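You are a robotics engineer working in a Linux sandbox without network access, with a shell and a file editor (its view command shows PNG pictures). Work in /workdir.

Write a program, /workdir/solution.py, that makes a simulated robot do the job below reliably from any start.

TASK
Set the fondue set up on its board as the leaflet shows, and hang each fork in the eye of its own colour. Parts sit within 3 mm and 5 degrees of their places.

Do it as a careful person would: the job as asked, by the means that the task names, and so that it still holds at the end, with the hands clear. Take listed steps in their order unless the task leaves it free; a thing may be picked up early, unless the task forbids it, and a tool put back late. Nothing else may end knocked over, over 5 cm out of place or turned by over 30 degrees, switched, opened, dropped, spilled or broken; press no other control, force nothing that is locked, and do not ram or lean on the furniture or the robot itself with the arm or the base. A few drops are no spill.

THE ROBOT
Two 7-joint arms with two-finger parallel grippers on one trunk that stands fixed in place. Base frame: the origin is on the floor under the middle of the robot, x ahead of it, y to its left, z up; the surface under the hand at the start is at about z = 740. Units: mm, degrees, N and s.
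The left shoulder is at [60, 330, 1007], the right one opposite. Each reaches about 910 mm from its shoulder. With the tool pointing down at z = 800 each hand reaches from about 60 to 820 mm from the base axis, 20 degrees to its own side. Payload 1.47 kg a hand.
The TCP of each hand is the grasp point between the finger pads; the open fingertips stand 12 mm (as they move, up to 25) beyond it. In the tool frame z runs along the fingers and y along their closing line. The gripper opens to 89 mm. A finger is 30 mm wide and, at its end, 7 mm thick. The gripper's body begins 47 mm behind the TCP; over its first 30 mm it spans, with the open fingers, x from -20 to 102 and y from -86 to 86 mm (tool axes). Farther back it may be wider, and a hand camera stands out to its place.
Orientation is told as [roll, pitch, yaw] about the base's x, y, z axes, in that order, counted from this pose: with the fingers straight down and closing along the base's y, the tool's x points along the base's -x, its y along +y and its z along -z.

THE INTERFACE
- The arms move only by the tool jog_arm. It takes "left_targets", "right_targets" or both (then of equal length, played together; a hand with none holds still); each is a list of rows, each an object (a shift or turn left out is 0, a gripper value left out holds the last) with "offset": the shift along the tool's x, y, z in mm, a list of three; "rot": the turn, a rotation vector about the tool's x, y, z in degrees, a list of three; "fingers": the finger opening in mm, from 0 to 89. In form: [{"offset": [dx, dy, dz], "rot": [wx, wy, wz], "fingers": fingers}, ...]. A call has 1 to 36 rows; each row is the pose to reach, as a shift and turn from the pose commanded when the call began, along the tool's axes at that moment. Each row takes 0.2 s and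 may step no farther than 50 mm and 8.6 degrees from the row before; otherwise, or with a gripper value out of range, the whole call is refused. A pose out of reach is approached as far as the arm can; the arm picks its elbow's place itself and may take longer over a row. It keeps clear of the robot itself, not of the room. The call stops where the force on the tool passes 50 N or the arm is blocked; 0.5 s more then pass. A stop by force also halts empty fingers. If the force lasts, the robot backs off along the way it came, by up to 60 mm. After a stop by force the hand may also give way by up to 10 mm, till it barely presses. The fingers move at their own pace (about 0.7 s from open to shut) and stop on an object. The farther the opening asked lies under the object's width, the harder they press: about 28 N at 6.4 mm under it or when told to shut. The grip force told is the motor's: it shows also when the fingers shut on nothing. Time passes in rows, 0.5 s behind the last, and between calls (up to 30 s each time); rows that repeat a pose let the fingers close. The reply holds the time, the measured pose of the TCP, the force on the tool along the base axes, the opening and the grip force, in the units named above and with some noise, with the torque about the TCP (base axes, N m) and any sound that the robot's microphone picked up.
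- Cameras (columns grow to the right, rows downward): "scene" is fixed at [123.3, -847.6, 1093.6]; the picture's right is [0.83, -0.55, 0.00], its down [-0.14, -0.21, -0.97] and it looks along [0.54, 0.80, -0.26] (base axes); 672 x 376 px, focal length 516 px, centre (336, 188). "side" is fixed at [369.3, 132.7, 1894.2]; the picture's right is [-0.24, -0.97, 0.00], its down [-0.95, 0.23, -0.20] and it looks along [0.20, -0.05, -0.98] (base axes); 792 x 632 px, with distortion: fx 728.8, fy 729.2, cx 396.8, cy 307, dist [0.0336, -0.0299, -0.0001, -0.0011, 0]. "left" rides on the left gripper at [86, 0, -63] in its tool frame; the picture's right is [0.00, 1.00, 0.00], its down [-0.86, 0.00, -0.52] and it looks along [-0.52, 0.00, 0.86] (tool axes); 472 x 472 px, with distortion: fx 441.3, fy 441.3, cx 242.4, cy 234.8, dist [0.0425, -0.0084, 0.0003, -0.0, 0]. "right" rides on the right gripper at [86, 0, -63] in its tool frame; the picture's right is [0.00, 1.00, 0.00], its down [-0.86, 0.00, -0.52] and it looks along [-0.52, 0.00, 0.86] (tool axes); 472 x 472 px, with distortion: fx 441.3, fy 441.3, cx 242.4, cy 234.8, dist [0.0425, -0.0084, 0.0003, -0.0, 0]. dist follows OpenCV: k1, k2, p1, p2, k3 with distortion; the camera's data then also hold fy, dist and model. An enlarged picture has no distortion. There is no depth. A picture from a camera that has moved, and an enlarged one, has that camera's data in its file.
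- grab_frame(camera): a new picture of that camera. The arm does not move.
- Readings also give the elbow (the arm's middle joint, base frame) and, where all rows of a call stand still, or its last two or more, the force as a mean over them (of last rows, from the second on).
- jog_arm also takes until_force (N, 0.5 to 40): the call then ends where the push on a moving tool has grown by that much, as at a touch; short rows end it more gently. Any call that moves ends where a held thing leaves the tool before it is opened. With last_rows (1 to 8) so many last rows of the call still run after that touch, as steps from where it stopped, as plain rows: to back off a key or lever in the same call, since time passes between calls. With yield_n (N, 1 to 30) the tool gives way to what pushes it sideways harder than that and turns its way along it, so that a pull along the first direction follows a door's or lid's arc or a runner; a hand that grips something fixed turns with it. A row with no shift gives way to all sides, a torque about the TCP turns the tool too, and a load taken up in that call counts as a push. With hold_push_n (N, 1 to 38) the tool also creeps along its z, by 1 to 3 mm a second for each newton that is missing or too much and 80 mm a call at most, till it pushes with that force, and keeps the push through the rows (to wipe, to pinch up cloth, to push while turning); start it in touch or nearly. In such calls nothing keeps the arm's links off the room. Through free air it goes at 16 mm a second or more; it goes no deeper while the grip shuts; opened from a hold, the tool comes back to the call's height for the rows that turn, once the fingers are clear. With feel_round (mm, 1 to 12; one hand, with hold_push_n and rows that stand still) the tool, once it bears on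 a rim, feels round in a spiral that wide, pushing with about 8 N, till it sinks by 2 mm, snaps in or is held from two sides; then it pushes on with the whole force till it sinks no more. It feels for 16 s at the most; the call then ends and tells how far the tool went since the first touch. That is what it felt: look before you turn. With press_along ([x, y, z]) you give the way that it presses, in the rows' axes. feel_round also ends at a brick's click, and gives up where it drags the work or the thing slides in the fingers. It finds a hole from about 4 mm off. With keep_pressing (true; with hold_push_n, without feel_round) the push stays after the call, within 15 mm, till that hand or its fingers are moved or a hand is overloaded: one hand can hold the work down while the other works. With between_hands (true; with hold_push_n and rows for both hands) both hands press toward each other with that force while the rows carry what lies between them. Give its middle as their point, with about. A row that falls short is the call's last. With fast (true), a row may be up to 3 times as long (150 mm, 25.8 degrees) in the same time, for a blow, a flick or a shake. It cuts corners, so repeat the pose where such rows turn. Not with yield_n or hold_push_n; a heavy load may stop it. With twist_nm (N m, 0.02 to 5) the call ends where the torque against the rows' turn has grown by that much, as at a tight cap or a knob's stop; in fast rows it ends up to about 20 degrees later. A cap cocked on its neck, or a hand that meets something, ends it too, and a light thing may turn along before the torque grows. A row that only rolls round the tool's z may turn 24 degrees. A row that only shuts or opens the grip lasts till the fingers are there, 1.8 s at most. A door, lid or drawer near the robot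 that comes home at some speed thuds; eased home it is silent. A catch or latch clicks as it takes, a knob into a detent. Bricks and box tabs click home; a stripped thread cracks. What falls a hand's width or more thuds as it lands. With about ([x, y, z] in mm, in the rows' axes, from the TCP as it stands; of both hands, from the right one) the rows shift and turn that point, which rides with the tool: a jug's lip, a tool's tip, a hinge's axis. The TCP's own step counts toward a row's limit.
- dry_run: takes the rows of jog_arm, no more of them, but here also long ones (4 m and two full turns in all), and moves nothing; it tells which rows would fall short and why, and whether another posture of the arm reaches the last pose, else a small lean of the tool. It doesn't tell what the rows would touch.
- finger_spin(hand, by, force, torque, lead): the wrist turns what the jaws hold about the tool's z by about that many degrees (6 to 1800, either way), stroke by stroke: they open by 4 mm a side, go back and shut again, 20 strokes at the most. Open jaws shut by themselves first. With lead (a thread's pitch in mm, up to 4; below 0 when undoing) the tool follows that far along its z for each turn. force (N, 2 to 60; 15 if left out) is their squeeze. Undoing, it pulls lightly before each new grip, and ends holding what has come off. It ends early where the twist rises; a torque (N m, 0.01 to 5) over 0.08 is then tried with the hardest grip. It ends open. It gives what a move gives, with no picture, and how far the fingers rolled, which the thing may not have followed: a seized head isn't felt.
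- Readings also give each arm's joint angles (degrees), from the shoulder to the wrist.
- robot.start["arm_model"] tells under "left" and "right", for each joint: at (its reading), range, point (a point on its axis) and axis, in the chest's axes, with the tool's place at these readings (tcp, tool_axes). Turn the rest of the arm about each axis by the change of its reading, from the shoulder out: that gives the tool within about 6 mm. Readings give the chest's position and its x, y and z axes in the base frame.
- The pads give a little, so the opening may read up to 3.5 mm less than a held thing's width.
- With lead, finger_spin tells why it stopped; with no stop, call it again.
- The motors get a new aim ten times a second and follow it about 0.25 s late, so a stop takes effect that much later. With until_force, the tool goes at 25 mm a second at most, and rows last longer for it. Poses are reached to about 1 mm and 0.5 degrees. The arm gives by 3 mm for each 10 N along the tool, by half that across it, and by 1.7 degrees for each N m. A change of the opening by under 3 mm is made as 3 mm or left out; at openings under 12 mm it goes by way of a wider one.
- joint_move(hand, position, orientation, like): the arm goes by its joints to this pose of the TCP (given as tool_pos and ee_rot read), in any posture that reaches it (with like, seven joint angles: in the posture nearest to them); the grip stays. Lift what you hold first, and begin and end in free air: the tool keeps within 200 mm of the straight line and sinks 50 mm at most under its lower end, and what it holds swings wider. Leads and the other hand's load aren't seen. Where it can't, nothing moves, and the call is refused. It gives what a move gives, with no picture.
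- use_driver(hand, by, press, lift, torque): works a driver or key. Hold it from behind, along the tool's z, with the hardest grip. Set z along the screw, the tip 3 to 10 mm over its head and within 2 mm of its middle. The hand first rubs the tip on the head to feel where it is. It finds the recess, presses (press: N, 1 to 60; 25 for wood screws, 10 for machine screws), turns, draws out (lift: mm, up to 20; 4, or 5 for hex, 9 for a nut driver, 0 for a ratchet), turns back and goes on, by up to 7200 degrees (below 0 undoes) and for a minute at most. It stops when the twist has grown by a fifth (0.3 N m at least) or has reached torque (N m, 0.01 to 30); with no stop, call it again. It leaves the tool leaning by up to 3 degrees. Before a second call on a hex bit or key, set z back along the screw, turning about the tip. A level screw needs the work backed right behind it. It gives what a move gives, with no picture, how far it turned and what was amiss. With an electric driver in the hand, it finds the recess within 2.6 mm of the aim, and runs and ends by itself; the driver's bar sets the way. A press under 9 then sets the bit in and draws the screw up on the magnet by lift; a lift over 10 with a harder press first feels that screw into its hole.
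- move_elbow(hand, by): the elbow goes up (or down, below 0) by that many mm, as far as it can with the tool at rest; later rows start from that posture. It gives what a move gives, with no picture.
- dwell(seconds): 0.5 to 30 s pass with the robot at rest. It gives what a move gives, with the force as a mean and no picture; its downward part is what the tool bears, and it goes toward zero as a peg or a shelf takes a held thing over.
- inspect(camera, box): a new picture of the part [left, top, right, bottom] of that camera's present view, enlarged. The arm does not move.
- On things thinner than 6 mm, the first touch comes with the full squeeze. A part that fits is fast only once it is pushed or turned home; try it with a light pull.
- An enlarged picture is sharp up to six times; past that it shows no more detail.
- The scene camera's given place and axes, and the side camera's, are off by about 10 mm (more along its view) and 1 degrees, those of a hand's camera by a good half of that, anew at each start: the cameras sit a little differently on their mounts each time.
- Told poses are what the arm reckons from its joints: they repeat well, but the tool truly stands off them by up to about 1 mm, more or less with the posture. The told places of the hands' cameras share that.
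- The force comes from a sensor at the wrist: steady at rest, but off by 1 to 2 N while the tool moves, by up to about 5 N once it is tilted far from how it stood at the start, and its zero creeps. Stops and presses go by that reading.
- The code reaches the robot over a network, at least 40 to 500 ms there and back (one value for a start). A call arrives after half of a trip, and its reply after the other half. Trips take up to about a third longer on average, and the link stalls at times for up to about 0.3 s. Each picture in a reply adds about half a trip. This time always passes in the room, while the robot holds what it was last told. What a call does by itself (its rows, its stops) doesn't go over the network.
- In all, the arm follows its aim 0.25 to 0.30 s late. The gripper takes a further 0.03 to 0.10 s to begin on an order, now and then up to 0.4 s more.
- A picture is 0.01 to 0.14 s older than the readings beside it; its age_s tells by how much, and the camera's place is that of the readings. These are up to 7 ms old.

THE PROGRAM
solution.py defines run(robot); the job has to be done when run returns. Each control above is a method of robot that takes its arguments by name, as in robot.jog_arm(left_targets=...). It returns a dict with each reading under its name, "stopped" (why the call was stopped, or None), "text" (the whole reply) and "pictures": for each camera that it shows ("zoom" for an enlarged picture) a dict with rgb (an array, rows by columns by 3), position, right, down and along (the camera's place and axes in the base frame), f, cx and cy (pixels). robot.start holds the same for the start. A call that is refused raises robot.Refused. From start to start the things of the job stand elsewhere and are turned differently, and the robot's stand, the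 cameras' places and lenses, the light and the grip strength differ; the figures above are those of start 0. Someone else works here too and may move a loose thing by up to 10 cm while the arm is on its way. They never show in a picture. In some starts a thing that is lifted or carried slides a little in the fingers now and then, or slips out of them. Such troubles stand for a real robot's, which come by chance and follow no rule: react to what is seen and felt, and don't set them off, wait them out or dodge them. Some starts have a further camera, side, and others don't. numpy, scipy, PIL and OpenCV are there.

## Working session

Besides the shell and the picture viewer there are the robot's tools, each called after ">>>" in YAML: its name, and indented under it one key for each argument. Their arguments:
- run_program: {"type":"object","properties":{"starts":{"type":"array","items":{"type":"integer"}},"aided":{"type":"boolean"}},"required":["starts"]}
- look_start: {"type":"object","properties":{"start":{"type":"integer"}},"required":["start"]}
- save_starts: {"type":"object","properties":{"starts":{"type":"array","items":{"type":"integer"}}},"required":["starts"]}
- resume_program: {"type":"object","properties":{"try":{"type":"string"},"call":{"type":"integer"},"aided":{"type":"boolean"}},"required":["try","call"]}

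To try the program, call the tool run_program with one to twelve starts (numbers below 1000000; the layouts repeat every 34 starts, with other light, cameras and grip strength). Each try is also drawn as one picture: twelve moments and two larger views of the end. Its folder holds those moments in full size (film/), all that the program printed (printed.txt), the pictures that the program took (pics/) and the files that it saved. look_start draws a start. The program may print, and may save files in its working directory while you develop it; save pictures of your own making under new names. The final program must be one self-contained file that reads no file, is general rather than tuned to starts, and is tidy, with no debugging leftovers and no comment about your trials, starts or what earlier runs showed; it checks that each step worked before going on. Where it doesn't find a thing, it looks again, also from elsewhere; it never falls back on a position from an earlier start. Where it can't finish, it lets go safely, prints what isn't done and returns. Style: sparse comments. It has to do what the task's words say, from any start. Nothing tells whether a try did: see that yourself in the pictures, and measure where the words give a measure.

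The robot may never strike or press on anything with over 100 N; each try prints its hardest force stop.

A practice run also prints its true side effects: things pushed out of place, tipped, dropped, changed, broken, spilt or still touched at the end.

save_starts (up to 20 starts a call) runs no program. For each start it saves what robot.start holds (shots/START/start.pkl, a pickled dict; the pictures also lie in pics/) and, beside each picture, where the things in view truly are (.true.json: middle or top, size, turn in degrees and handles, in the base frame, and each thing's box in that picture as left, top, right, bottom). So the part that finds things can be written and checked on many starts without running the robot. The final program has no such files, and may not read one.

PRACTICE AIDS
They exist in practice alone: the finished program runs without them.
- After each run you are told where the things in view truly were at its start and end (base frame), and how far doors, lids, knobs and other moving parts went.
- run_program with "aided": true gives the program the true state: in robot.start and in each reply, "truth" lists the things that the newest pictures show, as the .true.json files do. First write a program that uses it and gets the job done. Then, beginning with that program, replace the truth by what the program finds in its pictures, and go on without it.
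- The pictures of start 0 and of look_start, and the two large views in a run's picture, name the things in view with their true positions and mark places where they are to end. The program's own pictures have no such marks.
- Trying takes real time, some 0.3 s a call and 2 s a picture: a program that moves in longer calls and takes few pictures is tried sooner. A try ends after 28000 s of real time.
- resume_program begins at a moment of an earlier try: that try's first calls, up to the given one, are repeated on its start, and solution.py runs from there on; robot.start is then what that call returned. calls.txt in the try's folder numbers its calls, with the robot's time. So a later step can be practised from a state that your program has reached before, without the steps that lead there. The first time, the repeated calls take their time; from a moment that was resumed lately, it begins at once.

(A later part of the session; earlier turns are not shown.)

```bash
cd /workdir; sed -n 288,335p src/c_vision.py; cat src/e_things.py
```

```text
        weights = np.concatenate([match[-1] for match in matches])
        for _ in range(4):
            miss = misses(numbers)
            slopes = np.transpose([misses(numbers + 0.01 * axis) - miss for axis in np.eye(len(spread))]) / 0.01
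            trust = 0.2 * weights / (1 + (miss / (0.3 * window)) ** 2)
            normal_matrix = slopes.T @ (slopes * trust[:, None]) + np.diag(spread ** -2.0)
            numbers = numbers - np.linalg.solve(normal_matrix, slopes.T @ (trust * miss) + numbers / spread ** 2)
    return numbers


@dataclass
class Sighting:
    pose: np.ndarray
    edges: float
    paint: float
    share: float

    @property
    def quality(self):
        return (self.edges + self.paint) / 2 * min(1, 0.4 + self.share)


def swings(pivot, pose, sixes):
    """The pose moved by each of the sixes, in the pivot's frame."""
    return pivot @ nudge(sixes) @ inverse(pivot) @ pose


def refine(views, shape, pose, spread, pivot, others=()):
    six = adjust(views, shape, lambda six: (swings(pivot, pose, six), np.eye(4)), spread, others)
    return swings(pivot, pose, six)


def judge(view, shape, pose, others=()):
    points, tangents, share = view.outline(shape, pose, others)
    edges = view.edge_score(pose[None], points, tangents)[0] / shape.contrast
    if not shape.paint:
        return Sighting(pose, edges, 1.0, share)
    hits, counts = view.paint_scores(pose[None], shape.paint)
    return Sighting(pose, edges, hits.sum() / max(counts.sum(), 0.5), share)


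def track(view, shape, pose, span, spread, pivot=None, others=(), lever=None):
    """The best pose within the span of the given one, fitted as freely as the spread allows."""
    pivot = shift(*pose[:3, 3]) if pivot is None else pivot
    span = np.array(span, float)
    scale = np.r_[1, 1, 1, np.full(3, np.radians(1) * (lever or shape.reach or 1))]
    step = max(1.2 * view.grain(pose), (np.prod((2 * span * scale)[span > 0]) / 2500) ** (1 / max(1, (span > 0).sum())))
    while span.any():


# ---------------------------------------------------------------- grips and things

LYING = turn("y", -90)


@dataclass(eq=False)
class Grip:
    cost: float
    pose: np.ndarray  # of the tool, in the thing's frame
    width: float  # between the pads
    opening: float  # that clears the thing

    def clears(self, pose):
        """Whether the fingers are above the table when the thing has this pose."""
        tips = [(x, 0, fingertip(self.width)) for x in (15, -15)]
        return apply(pose @ self.pose, tips)[:, 2].min() > TABLE + 0.6


def pinch(bearing, tilt, low, top, width):
    """The tool's pose across a part's z axis; the pads bear on it between the heights low and top."""
    angle = np.radians(tilt)
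    back = np.clip(0.4 * (top - low) / np.tan(max(angle, 0.01)), 7, 15 * np.cos(angle))
    return turn("z", bearing) @ shift(-back, 0, low) @ pointing(0, tilt) @ shift(15, 0, -fingertip(width))


def round_grips(low, top, width, opening, tilts):
    return [Grip(0.35 * tilt, pinch(bearing, tilt, low, top, width), width, opening)
            for bearing in range(-180, 180, 15) for tilt in tilts]


def ring_grips():
    depths = [(0, -9, 0), (4, -9, 12), (9, -9, 24), (8, 0.8, 0)]
    return [Grip(cost, turn("z", lug + angle) @ shift(46.2) @ pinch(bearing, tilt, low, 7, 15), 14.5, 27)
            for lug in (90, 210, 330) for angle in (45, 60, 75) for bearing in (90, -90) for cost, low, tilt in depths]


def pot_grips():
    """Grips on the rim. They cost more where the camera looks away from the pot, and on the side of the fork tree."""
    rim = shift(63.5, 0, 68) @ turn("y", 10)
    return [Grip(0.45 * abs(tilt - 12) + 0.03 * abs(angle) + 8 * (angle * bearing > 7200) + 7 * (angle < -30),
                 turn("z", 180 + angle) @ rim @ pinch(bearing, tilt, -24 - tilt / 5, 0, 6), 7.5, 26)
            for angle in range(-135, 136, 15) for bearing in (90, -90) for tilt in (0, 15, 30)]


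def end_grips(height, width, opening, depths, tilts):
    """Grips on a rod that lies with its x axis up; the camera looks along it, past its upper end."""
    return [Grip(abs(tilt - tilts[0]) + 2 * (depths[0] - depth),
                 shift(-depth, 0, height) @ pointing(180, tilt) @ shift(-15, 0, -fingertip(width)), width, opening)
            for tilt in tilts for depth in depths]


def cross_grips(heights, width, opening, depths):
    """Grips from above on a lying rod."""
    return [Grip(0.3 * tilt + 3 * i + 2 * (depths[0] - depth),
                 shift(z=height) @ inverse(LYING) @ pinch(bearing, tilt, -depth, 6, width), width, opening)
            for i, height in enumerate(heights) for depth in depths for bearing in (0, 180) for tilt in (0, 15, 30, 45)]


def lengthwise_grips():
    """Grips on the two ends of a lying leg, for when it has rolled against something or out of easy reach."""
    rises = [(tilt, back, back * np.tan(np.radians(tilt))) for tilt in (0, 8, 14, 20, 28, 38, 50, 58)
             for back in range(0, 28, 3) if back < 30 * np.cos(np.radians(tilt)) - 1]
    return [Grip(6 + 0.1 * tilt + 0.6 * rise ** 2 + 0.3 * abs(back - 15) * (tilt < 10) + 8 * (back == 0),
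                 shift(z=40) @ inverse(LYING) @ turn("z", side) @ shift(-back, 0, -5) @ pointing(0, tilt)
                 @ shift(15, 0, -fingertip(80)), 80, 89)
            for side in (90, -90) for tilt, back, rise in rises if rise < 6.2]


def waist_grips(height, width):
    """Grips on a round part that lies over; they close on its level diameter, about which it is then righted."""
    return [Grip(0.4 * abs(aside) + 1.5 * (8 - depth),
                 shift(z=height) @ pointing(bearing, tilt) @ shift(aside, 0, depth - fingertip(width)),
                 width, width + 16)
            for bearing in (0, 180) for tilt in range(-180, 180, 10) for depth in (8, 4) for aside in (0, 9, -9)]


def rests(shape, height=0.0, pose=np.eye(4)):
    """(pose at x = y = 0, looks) on the table and on the board."""
    return [(shift(z=TABLE + height) @ pose, shape), (shift(z=TABLE + BOARD_TOP + height) @ pose, shape.bare)]


def tipped_rests(shape, colour, radius, centre, heights):
    """The rests of a round part that lies over, from its centre's height at each lean. Its sides mirror the table."""
    found = []
    for lean, height in heights.items():
        pose = turn("y", -lean) @ shift(z=-centre)
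        inner, outer = (apply(inverse(pose), discs(0, r, count=12)) for r in (0.5 * radius, 1.3 * radius + 8))
        paint = [("not table", inner), (colour, inner), ("table", outer)]
        found += rests(replace(shape, paint=paint, reach=radius * (lean < 180), contrast=0.62), height, pose)
    return found


@dataclass
class Rod:
    """What more there is to a long thing, which is stood up in the hand if it lies."""

    tail: Shape  # tells one end from the other
    end_grips: list


@dataclass(eq=False)
class Kind:
    shape: Shape
    radius: float
    extent: tuple  # along its z axis
    centre: float  # the height on its axis about which it is sought
    engage: float  # how deep it goes into its place
    grips: list  # while it stands
    rests: list  # the ways in which it may lie; the first is how it is laid out
    lying_grips: list = ()  # families of grips in which it can be moved while it lies over
    weight: float = 0.5
    period: float = 0.0  # the turn that brings it into the same place again; 0 if any will do
    sure: float = 0.67  # edges that agree as well as this are its own
    rod: Rod = None

    @property
    def hangs(self):
        return self.extent[0] < 0

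    @property
    def sweep(self):
        return 126 if self.shape is POT else self.radius

    def depth(self, pose):
        """How far it reaches below its origin."""
        return self.radius * np.sin(np.radians(lean_of(pose))) - min(np.multiply(self.extent, pose[2, 2]))

    def unrolled(self, pose):
        """The pose in the turn about its own axis that the grips reckon with, if that turn does not show."""
        if self.period or lean_of(pose) < 8:
            return pose
        return unrolled(pose) if lean_of(pose) < 172 else pose @ turn("z", yaw_of(pose))

    def middle(self, pose):
        return apply(pose, [(30 * (self.shape is POT), 0, self.centre)])[0]

    def viewpoint(self, pose, tool):
        view = viewpoint(self.middle(pose), tool, 200 + self.sweep * 0.8)
        return at_height(view, max(view[2, 3], TABLE + 170, tool[2, 3] + 60))

    def axis(self, pose, count):
        return apply(pose, np.outer(np.linspace(*self.extent, count), (0, 0, 1)))

    def balls(self, pose):
        return np.c_[self.axis(pose, 7), np.full(7, self.radius + 8)]

    def prisms(self, pose, lower=0.0):
        a, b = self.axis(pose, 2)
        top = max(a[2], b[2]) + self.radius * np.sin(np.radians(lean_of(pose))) - lower
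        prisms = [rod(a, b, self.radius, top)]
        if self.shape is POT:
            prisms.append(rod(*apply(pose, [(75, 0, 58), (115, 0, 58)]), 12, top + lower))
        return prisms


@dataclass(eq=False)
class Thing:
    name: str
    kind: Kind
    place: np.ndarray  # in the board's frame
    pose: np.ndarray = None  # while it is loose and in sight
    looks: Shape = None  # as it lies there
    sits: np.ndarray = None  # in the board's frame, once it is in place
    holder: list = field(default_factory=list)
    misses: list = field(default_factory=list)  # (hand, pose of its grip) of the tries that came to nothing
    placings: int = 0


def fondue_set(board):
    """The things in the leaflet's order; of like things, the far ones come first."""
    def far_first(at):
        return -apply(board, [(*at, 0)])[0, :2] @ (1, 0.5)

    def stove(z, yaw=0):
        return standing(STOVE_X, 0, z, yaw)

    def fork(shape):
        ends = end_grips(29.5, 12.5, 22, (10.8, 8, 5.3, 4), (60, 64, 56, 68, 52))
        grips = [replace(grip, pose=turn("z", yaw) @ grip.pose) for yaw in range(0, 360, 15) for grip in ends[::4]]
        shaft = [replace(grip, cost=grip.cost + 15) for grip in cross_grips((-60, -85, -110), 3.6, 14, (5.3, 4))]
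        return Kind(shape, 6.5, (-150, 35), 0, 115, grips, rests(shape, RACK, LYING)[:1] + rests(shape, 6.5, LYING),
                    [cross_grips((-15, -28, 5, 22), 12.5, 22, (8, 5.3, 4)), shaft], sure=0.6, rod=Rod(SHAFT, ends))

    bowl = Kind(BOWL, 29, (0, 26), 18, 6, round_grips(9, 25, 57.5, 74, (0, 12, 24, 36)),
                rests(BOWL) + tipped_rests(BOWL, "wood", 29, 18, {90: 29, 180: 8}), [waist_grips(13, 57.5)])
    tin = Kind(TIN, 23.5, (0, 32), 22, 23, round_grips(24.5, 31.5, 46.5, 62, (0, 10, 20, 30)),
               rests(TIN) + tipped_rests(TIN, "not wood", 23.5, 22, {90: 23.5, 180: 10}), [waist_grips(16, 46.5)])
    cover = Kind(COVER, 29, (0, 14), 10, 10, round_grips(2.5, 13, 57.5, 74, (0, 12, 24, 33)),
                 rests(COVER) + tipped_rests(COVER, "wood", 29, 10, {90: 29, 180: 4}), [waist_grips(5.5, 57.5)])
    snuffer = Kind(SNUFFER, 19, (0, 24), 11, 6, round_grips(12, 23, 15.5, 32, (0, 12, 24, 36, 46)),
                   rests(SNUFFER) + tipped_rests(SNUFFER, "not wood", 19, 11, {129: 13.1, 180: 13}),
                   [waist_grips(7.5, 37.5)])
    leg = Kind(LEG, 6, (0, 80), 35, 18, round_grips(46, 70, 11.5, 28, (12, 24, 36, 48, 57)),
               rests(LEG_IN_BLOCK, 5)[:1] + rests(LEG_LYING, 6, LYING @ shift(z=-35)) + rests(LEG),
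               [cross_grips((35, 20, 55), 11.5, 28, (4.8, 3.5)), lengthwise_grips()],
               sure=0.48, rod=Rod(PIN, end_grips(62, 11.5, 28, (4.8, 3.5), (52, 48, 56, 60, 44))))
    ring = Kind(RING, 74, (0, 8), 6, 10, ring_grips(), rests(RING, 12)[:1] + rests(RING), weight=1, period=120,
                sure=0.58)
    pot = Kind(POT, 66, (0, 69), 48, 10, pot_grips(), rests(POT), weight=4.5, period=360)
    guard = Kind(GUARD, 68, (0, 26), 18, 10, round_grips(13.5, 25, 78.5, 89, (0, 10, 20, 30)), rests(GUARD), weight=1)
    forks = {colour: fork(fork_shape(colour)) for colour in EYES}
    return [Thing("burner bowl", bowl, stove(20)), Thing("fuel tin", tin, stove(24)),
            Thing("burner cover", cover, stove(46)), Thing("snuffer", snuffer, stove(54)),
            *[Thing(f"leg {i + 1}", leg, shift(*at, 20)) for i, at in enumerate(sorted(SOCKETS, key=far_first))],
            Thing("stove ring", ring, stove(90)), Thing("pot", pot, stove(90, -90)),
            Thing("splash guard", guard, stove(149)),
            *[Thing(f"{colour} fork", forks[colour], shift(*EYES[colour], EYE_TOP + 35))
              for colour in sorted(EYES, key=lambda colour: far_first(EYES[colour]))]]
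```

```bash
cd /workdir; sed -n 1,380p src/f_job.py
```

```text
# ---------------------------------------------------------------- the job

# Where a camera stands to look over the table: x, y to the hand's own side, tilt of the tool.
STATIONS = [(480, 440, 33), (600, 430, 48), (600, 100, 48), (480, 100, 33)]
MORE_STATIONS = [(420, 270, 28), (450, 600, 36), (600, 560, 52), (630, 270, 52), (540, 0, 36)]
UNSEEN_ROOM = [prism(shift(650), TABLE + 170, half=(500, 900))]
LOOK_BACK = 70.0
BOARD_DISTANCE = 310.0


@dataclass
class Finding:
    seen: Sighting
    looks: Shape
    board: np.ndarray
    views: list


class Room:
    """What is known of the table, and the looking that keeps it true."""

    def __init__(self, robot):
        readings = dict(robot.start)
        self.hands = left, right = Hand(robot, readings, "left"), Hand(robot, readings, "right")
        left.other, right.other = right, left
        self.parked, self.things = set(), []
        self.board = self.leaflet = None
        self.brink = 0.0  # x of the table's front edge
        self.surveyed = self.board_in_doubt = False

    def pose_of(self, thing):
        return thing.pose if thing.sits is None else self.board @ thing.sits

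    def fixtures(self):
        board, behind = self.board, self.leaflet @ shift(250)
        return [prism(board @ shift(-100), TABLE + BOARD_TOP, half=(155, 85)), prism(board, TABLE + EYE_TOP, 47),
                prism(behind, TABLE + 265, half=(250, 210), lean=LEAFLET_LEAN),
                *[prism(board @ shift(*at), TABLE + 38, 11) for at in SOCKETS]]

    def obstacles(self, but=None):
        if self.leaflet is None:
            return UNSEEN_ROOM
        obstacles = self.fixtures() + ([] if self.surveyed else [prism(shift(650), TABLE + 90, half=(500, 900))])
        for thing in self.things:
            obstacles += thing.holder
            if thing is not but and self.pose_of(thing) is not None:
                bears = thing.sits is not None and thing.kind.radius > 10
                obstacles += thing.kind.prisms(self.pose_of(thing), 10 if bears else 0)
        return obstacles

    def placed(self, board):
        return [(thing.kind.shape, board @ thing.sits) for thing in self.things if thing.sits is not None]

    def scene(self):
        """The edges of the board and of all that is in place on it."""
        scene = BOARD_EDGES
        for shape, pose in self.placed(np.eye(4)):
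            scene = scene.joined(shape, pose)
        return scene

    def go(self, plan, load=np.zeros((0, 4))):
        if plan is None:
            raise OutOfReach("no arm gets there")
        if not plan.hand.other.busy:
            self.park(plan.hand.other)
        self.parked.discard(plan.hand)
        plan.hand.travel(plan.posture, self.obstacles(), load, self.brink)

    def park(self, hand):
        if hand not in self.parked:
            pose = shift(330, hand.side * 560, 1080) @ pointing(hand.side * 20, 10)
            plan = choose([(0, hand, None, [pose, pose])], [1], 89, self.obstacles())
            if plan is None:
                raise Setback(f"the {hand.name} hand has no place to wait")
            hand.travel(plan.posture, self.obstacles())
            self.parked.add(hand)

    def view_from(self, options):
        """A picture from the best of the options (cost, hand, pose)."""
        options = [(cost, hand, pose, [shift(z=40) @ pose, pose]) for cost, hand, pose in options]
        plan = choose(options, [1], 89, grown(self.obstacles(), 15, 15))
        self.go(plan)
        if plan.hand.opening < 80:
            plan.hand.fingers(89)
        plan.hand.move(plan.choice)
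        return plan.hand.look()

    def viewpoints(self, target, distance, hands, bearing, tilt):
        return [(0.12 * abs(swing - bearing) + 0.35 * abs(lean - tilt) + 30 * (1 - near) + 4 * (hand in self.parked),
                 hand, viewpoint(target, pointing(hand.bearing(frame(target)) + swing, lean), near * distance))
                for hand in hands or self.hands for swing in range(-75, 76, 15)
                for lean in (10, 22, 33, 45, 58) for near in (1, 0.85)]

    def view_of(self, target, distance, hands=None, bearing=0, tilt=33):
        return self.view_from(self.viewpoints(target, distance, hands, bearing, tilt))

    def station_views(self, stations):
        for hand in sorted(self.hands, key=lambda hand: hand in self.parked):
            for x, y, tilt in stations:
                poses = [shift(x - back, hand.side * y, 1180) @ pointing(0, tilt) @ frame(-CAMERA[:3, 3])
                         for back in (0, 30, 60)]
                with suppress(OutOfReach):
                    yield self.view_from([(8 * i, hand, pose) for i, pose in enumerate(poses)])

    def views_round(self, hints):
        for distance, hint in itertools.product((300, 420), hints):
            with suppress(OutOfReach):
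                yield self.view_of((*hint[:2, 3], TABLE + 20), distance)

    def survey(self):
        views = list(self.station_views(STATIONS))
        for hand in self.hands:
            hand.balance = np.median([white_balance(view) for view in views if view.hand is hand], 0)
        self.find_board(views)
        self.find_leaflet(views)
        for hand in sorted(self.hands, key=lambda hand: hand in self.parked):
            self.calibrate(hand)
            hand.mount = hand.mount @ squint([view for view in views if view.hand is hand], BOARD_DISTANCE)
        self.find_leaflet(views)
        self.brink = table_edge(views)
        self.things = fondue_set(self.board)
        self.identify(views)
        if any(thing.pose is None for thing in self.things):
            self.identify(views + list(self.station_views(MORE_STATIONS)))
        self.surveyed = True

    def find_board(self, views):
        """Searches the views, and then from elsewhere."""
        further = ([view] for view in self.station_views(MORE_STATIONS[::-1] + STATIONS))
        for batch in itertools.chain([views], further):
            sightings = [seen for view in batch for seen in search(view, BOARD, shift(z=TABLE), 2)]
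            best = max(sightings, key=lambda seen: seen.quality, default=None)
            if best and best.quality > 0.55:
                self.board = best.pose
                return
        raise Setback("the board is not to be seen")

    def board_view(self, hands=None, bearing=0, tilt=33):
        return self.view_of(apply(self.board, [(-85, 0, 80)])[0], BOARD_DISTANCE, hands, bearing, tilt)

    def refind_board(self):
        self.find_board([self.board_view()])
        views = [self.board_view(bearing=bearing) for bearing in (-45, 45)]
        board = self.follow_board(views[-1], 12).pose
        self.board = refine(views, BOARD, board, level(BOARD, 3, 1), board @ shift(-100), self.placed(board))
        self.board_in_doubt = False

    def find_leaflet(self, views):
        behind = shift(self.board[0, 3] + 180, self.board[1, 3], TABLE)
        stages = [((160, 330, 24), (10, 15, 4)), ((12, 20, 4), (2, 4, 1))]
        self.leaflet = best_painted(views, LEAFLET, behind, stages)[0]

    def calibrate(self, hand):
        """Finds how the camera sits on this hand, from several views of the board."""
        for _ in range(4):
            views, poses = [], []
            for bearing, tilt in ((0, 33), (60, 33), (0, 58), (-60, 33), (0, 10)):
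                view = self.board_view([hand], bearing, tilt)
                seen = track(view, BOARD, self.board, level(BOARD, 22, 4, 12), (10, 10, 10, 1, 1, 3))
                if seen.edges < 0.5:
                    self.find_board([view])
                    break
                views.append(view)
                poses.append(seen.pose)
            else:
                board, correction, misfit = calibrate(views, BOARD, poses, self.board)
                if misfit < 1.3:
                    self.board, hand.mount = board, hand.mount @ correction
                    return
        raise Setback(f"the {hand.name} camera's views of the board disagree")

    def follow_board(self, view, span, others=()):
        seen = track(view, self.scene(), self.board, level(BOARD, span, span / 4), level(BOARD, span / 2, span / 8),
                     view.middle, others, 120)
        if seen.edges < 0.36:
            self.board_in_doubt = True
            raise Setback("the board has been moved")
        return seen

    def measure_board(self, view, others):
        """Where a picture shows the board. In the end only its own edges count, as the parts on it have play."""
        board = self.follow_board(view, 6, others).pose
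        if offset(board @ inverse(self.board) @ view.middle, view.middle) > 3.5:
            self.board, self.board_in_doubt = board, True
        return refine([view], BOARD, board, level(BOARD, 1, 0.4), view.middle, others + self.placed(board))

    def weighed(self, board, kind):
        """Between what was known of the board and what is seen now; a wide part hides much of it."""
        return between(self.board, board, [0.4 if kind.radius > 60 else 0.8])[0]

    def taken(self):
        return self.fixtures() + [prism for thing in self.things if self.pose_of(thing) is not None
                                  for prism in thing.kind.prisms(self.pose_of(thing))]

    def oriented(self, views, kind, pose, margin=0.0):
        """The pose; or, of a lying rod, the pose end for end if the pictures show it so."""
        if not (kind.rod and lies(pose)):
            return pose
        pivot, ways = shift(z=kind.centre), []
        for swing in (0, 180):
            poses = np.array([pose @ pivot @ turn("x", swing + angle) @ inverse(pivot) for angle in range(-3, 4)])
            scores = sum(view.edge_score(poses, *view.facing(kind.rod.tail, poses[3], 2), 1.5) for view in views)
            overhangs = kind.axis(poses[3], 2)[:, 0].min() < self.brink - 30
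            ways.append((scores.max() - 0.5 * overhangs, poses[scores.argmax()]))
        return ways[1][1] if ways[1][0] > ways[0][0] + margin else pose

    def identify(self, views):
        """Gives each thing that is not yet in sight the best free sighting of its kind, as it is laid out."""
        missing, found = [thing for thing in self.things if thing.pose is None], []
        for kind, view in itertools.product(dict.fromkeys(thing.kind for thing in missing), views):
            rest, looks = kind.rests[0]
            for seen in search(view, looks, rest, 5 if kind.shape is LEG else 2, self.taken()):
                pose = self.oriented(views, kind, seen.pose)
                found.append((0.6 * agreement(views, looks, pose).quality + 0.4 * seen.quality, kind, pose, looks))
        for score, kind, pose, looks in sorted(found, key=lambda entry: -entry[0]):
            thing = next((thing for thing in missing if thing.kind is kind and thing.pose is None), None)
            if thing and score > 0.6 and room_gaps(pose[None, :3, 3] + (0, 0, 5), 0, self.taken())[0] > 3:
                self.note(thing, pose, looks, views)

    def note(self, thing, pose, looks, views):
        """Records where a loose thing is, and what it rests on."""
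        thing.pose, thing.looks = pose, looks
        if looks is LEG_IN_BLOCK:
            thing.holder = [prism(pose, TABLE + 25, 28)]
        elif thing.kind.hangs and not self.surveyed:
            thing.holder = [rod(*apply(pose, ends), radius, TABLE + top) for ends, radius, top in RACK_PARTS]
        elif thing.kind.shape is RING and (thing.holder or not self.surveyed):
            stages = [((91, 91, 90), (7, 7, 9)), ((6, 6, 8), (2, 2, 2))]
            slat, score = best_painted(views, SLAT, shift(*pose[:2, 3], TABLE + 12), stages, self.brink + 15)
            if score > 0.72:
                thing.holder = [prism(slat, TABLE + 12, half=(60, 19))]

    def rests(self, thing):
        return thing.kind.rests + [(shift(z=TABLE + thing.place[2, 3]), thing.kind.shape.bare)]

    def find(self, thing, hints):
        """Looks for a thing until there is no doubt; if doubt remains, the likeliest finding is taken."""
        best = None
        for finding in filter(None, self.findings(thing, hints)):
            if best is None or finding.seen.edges > best.seen.edges:
                best = finding
            if best.seen.edges > thing.kind.sure:
                break
        if best is None:
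            raise DeadEnd("it is not to be seen")
        if not self.settle(thing, best.seen.pose, best.board):
            self.note(thing, best.seen.pose, best.looks, best.views)

    def findings(self, thing, hints):
        """Examines the thing's place, what may be it round the hints, and then what may be it all over the table."""
        kind, place, tried = thing.kind, self.board @ thing.place, []
        if any(offset(hint, place) < 110 for hint in hints):
            yield self.examine(thing, [(turned_like(place, hints[-1], kind.period), kind.shape.bare)])
        for view in itertools.chain(self.views_round(hints), self.station_views(STATIONS + MORE_STATIONS)):
            sightings = [(seen.quality + 0.1 * self.borne(thing, seen.pose), seen.pose, looks)
                         for rest, looks in self.rests(thing) for seen in search(view, looks, rest, 2, self.taken())
                         if seen.edges > 0.37 and self.possible(thing, seen.pose)]
            guesses = [guess for merit, *guess in sorted(sightings, key=lambda entry: -entry[0]) if merit > 0.64]
            for middle in [kind.middle(pose) for pose, _ in guesses[:4]]:
                if all(length(middle - other) > 30 for other in tried):
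                    tried.append(middle)
                    here = [guess for guess in guesses if length(kind.middle(guess[0]) - middle) <= 30]
                    with suppress(OutOfReach):
                        yield self.examine(thing, here, [view])

    def examine(self, thing, guesses, earlier=()):
        """Looks from two sides at guesses (pose, looks) for one spot; gives a finding if the thing may be there."""
        pose, looks = guesses[0]
        kind, board = thing.kind, self.board
        target, distance = kind.middle(pose), 230 + 0.5 * kind.sweep
        first = self.view_of(target, distance, None, -45, 58)
        views = [*earlier, first, self.view_of(target, distance, [first.hand], 45, 58)]
        if offset(pose, board @ thing.place) < 40:
            board = self.measure_board(views[-1], [(looks, pose)])
            others = [(looks, pose)] + self.placed(board)
            board = at_height(refine(views[-2:], BOARD, board, (3, 3, 3, 0, 0, 0.5), frame(target), others), TABLE)
        others, bare = [(self.scene(), board)], kind.shape.bare
        free = locate(views, looks, pose, kind.centre, 35 if earlier else 6, others)
        roughs = [free] + [guess[0] for guess in guesses]
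        fits = [(1 if self.borne(thing, fit) else 0.85, fit, own)
                for fit, own in self.at_rest(views, thing, roughs, others)]
        if self.borne(thing, free) and not any(alike(fit[1], free, kind.centre, 6, 2.5) for fit in fits):
            fits.append((0.8 if kind.rod else 0.9, free, replace(looks.bare, contrast=1)))
        fits = [(weight * sum(view.evidence(bare, fit, others) for view in views),
                 agreement(views, own if own.contrast < 1 else own.bare, fit, others), own)
                for weight, fit, own in fits if self.possible(thing, fit)]
        fits = [fit for fit in fits if fit[1].edges > 0.8 * kind.sure and fit[1].quality > 0.6]
        if not fits:
            return None
        _, seen, looks = max(fits, key=lambda fit: fit[0])
        return Finding(replace(seen, pose=self.oriented(views, kind, kind.unrolled(seen.pose))), looks, board, views)

    def at_rest(self, views, thing, roughs, others):
        """(pose, looks) for each usual way of lying that looks like one of the rough poses."""
        kind, place, tried = thing.kind, self.board @ thing.place, []
        for rough, (rest, looks) in itertools.product(roughs, self.rests(thing)):
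            centre, height = (rough @ shift(z=kind.centre))[None, :3, 3], (rest @ shift(z=kind.centre))[2, 3]
            at = views[0].ground(views[0].project(centre), height)[0]
            pose = standing(*at[:2], 0, yaw_of(kind.unrolled(rough))) @ rest
            sunk = offset(pose, place) < 10 and 1 < place[2, 3] - pose[2, 3] < 10
            known = any(own is looks and max(apart(other, pose)) < 2 for other, own in tried)
            if alike(pose, rough, kind.centre, 25, 12) and not sunk and not known:
                tried.append((pose, looks))
                pose = track(views[-1], looks, pose, level(looks, 4, 2), level(looks, 2, 2), others=others).pose
                yield refine(views, looks, pose, level(looks, 2, 2), frame(kind.middle(pose)), others), looks

    def borne(self, thing, pose):
        """Whether the thing could rest so: not in the table, and not in the air."""
        kind = thing.kind
        axis, girth = kind.axis(pose, 12), (2 if kind.hangs else kind.radius) * np.sin(np.radians(lean_of(pose)))
        heights = axis[:, 2] - girth - TABLE
        propped = room_gaps(axis, kind.radius, self.obstacles(but=thing)).min() < 8
        return heights.min() > -4 - girth / 2 and (propped or (heights.max() < 12 if kind.rod else heights.min() < 5))

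    def possible(self, thing, pose):
        """Whether the pose is over the table, and not that of another thing, a fixture or a picture on the leaflet."""
        kind, (board, tree, *others) = thing.kind, self.fixtures()
        middle, axis = kind.middle(pose), kind.axis(pose, 12)
        loose = [other for other in self.things if other is not thing and other.sits is None and other.pose is not None]
        others += [prism for other in loose for prism in other.kind.prisms(other.pose)]
        if (middle[0] < self.brink - 25 or room_gaps(axis + (0, 0, 5), 0, [board]).min() <= 0
                or room_gaps(middle[None], min(9, kind.radius - 6), others)[0] <= 0
                or (not kind.rod and room_gaps(middle[None] * (1, 1, 0), 5, [tree])[0] <= 0)):
            return False
        return not any(other.kind is kind and length(kind.middle(self.board @ other.sits) - middle) < 10
                       for other in self.things if other.sits is not None)

    def confirm(self, view, thing, span):
        """Measures a loose thing anew."""
        looks, others = thing.looks, [(self.scene(), self.board)]
        seen = track(view, looks, thing.pose, level(looks, span, span / 2), level(looks, 3, 2), others=others)
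        if seen.edges < 0.4 or seen.paint < 0.5 or self.oriented([view], thing.kind, seen.pose, 0.15) is not seen.pose:
            raise Setback("it is not as it was")
        thing.pose = seen.pose

    def verify(self, view, thing, pose):
        """Whether one picture leaves no doubt that the thing sits in its place, near this pose."""
        looks = thing.kind.shape.bare
        board = self.weighed(self.measure_board(view, [(looks, pose)]), thing.kind)
        others = [(self.scene(), board)]
        seen = track(view, looks, pose, level(looks, 3, 4), level(looks, 2, 2), others=others)
        free = track(view, looks, seen.pose, (8, 8, 6, 0, 0, 0), (4, 4, 4, 5, 5, 3), others=others)
        return seen.edges > max(0.5, free.edges - 0.06) and seen.paint > 0.45 and self.settle(thing, seen.pose, board)

    def settle(self, thing, pose, board):
        """Records that the thing sits in its place, if this pose is near enough to that."""
        distance, angle = apart(turned_like(board @ thing.place, pose, thing.kind.period), pose)
        if distance < 2.6 and angle < (2.5 if thing.placings < 3 else 4):
            thing.sits = inverse(board) @ pose
        return thing.sits is not None


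def alike(a, b, centre, distance, angle):
    """Whether two poses have nearly the same axis, and the same point at this height on it."""
    relative = inverse(a @ shift(z=centre)) @ b @ shift(z=centre)
    return length(relative[:3, 3]) < distance and lean_of(relative) < angle


def swung(view, kind, pose, merit):
    """The best fit of a held rod that has swung between the pads; the pose has its upper end about right."""
    end = frame(kind.axis(pose, 2)[1], view.tool[:3, :3])
    poses = swings(end, pose, np.outer(np.arange(-18, 18, 0.5), (0, 0, 0, 0, 1, 0)))
    return refine([view], kind.shape, max(poses, key=merit), (3, 1, 3, 0.4, 2, 0.4), end)


def likeness(a, b):
    """From 1 for two poses of the tool that put the fingers in the same places, down to 0."""
    tips = (apply(a, [(0, 0, 22)]) - apply(b, [(0, 0, 22)]))[0] * (1, 1, 4)
    return ramp(length(tips) + 40 * length(np.cross(a[:3, 1], b[:3, 1])) + 15 * length(a[:3, 2] - b[:3, 2]), 40, 0)


def turned_like(place, pose, period):
    """The place, in that one of its equal turns that is nearest to the pose."""
    swing = yaw_of(pose) - yaw_of(place)
    return place @ turn("z", swing - wrap(swing, period) if period else swing)


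def carry_way(start, goal, radius, obstacles, brink):
```

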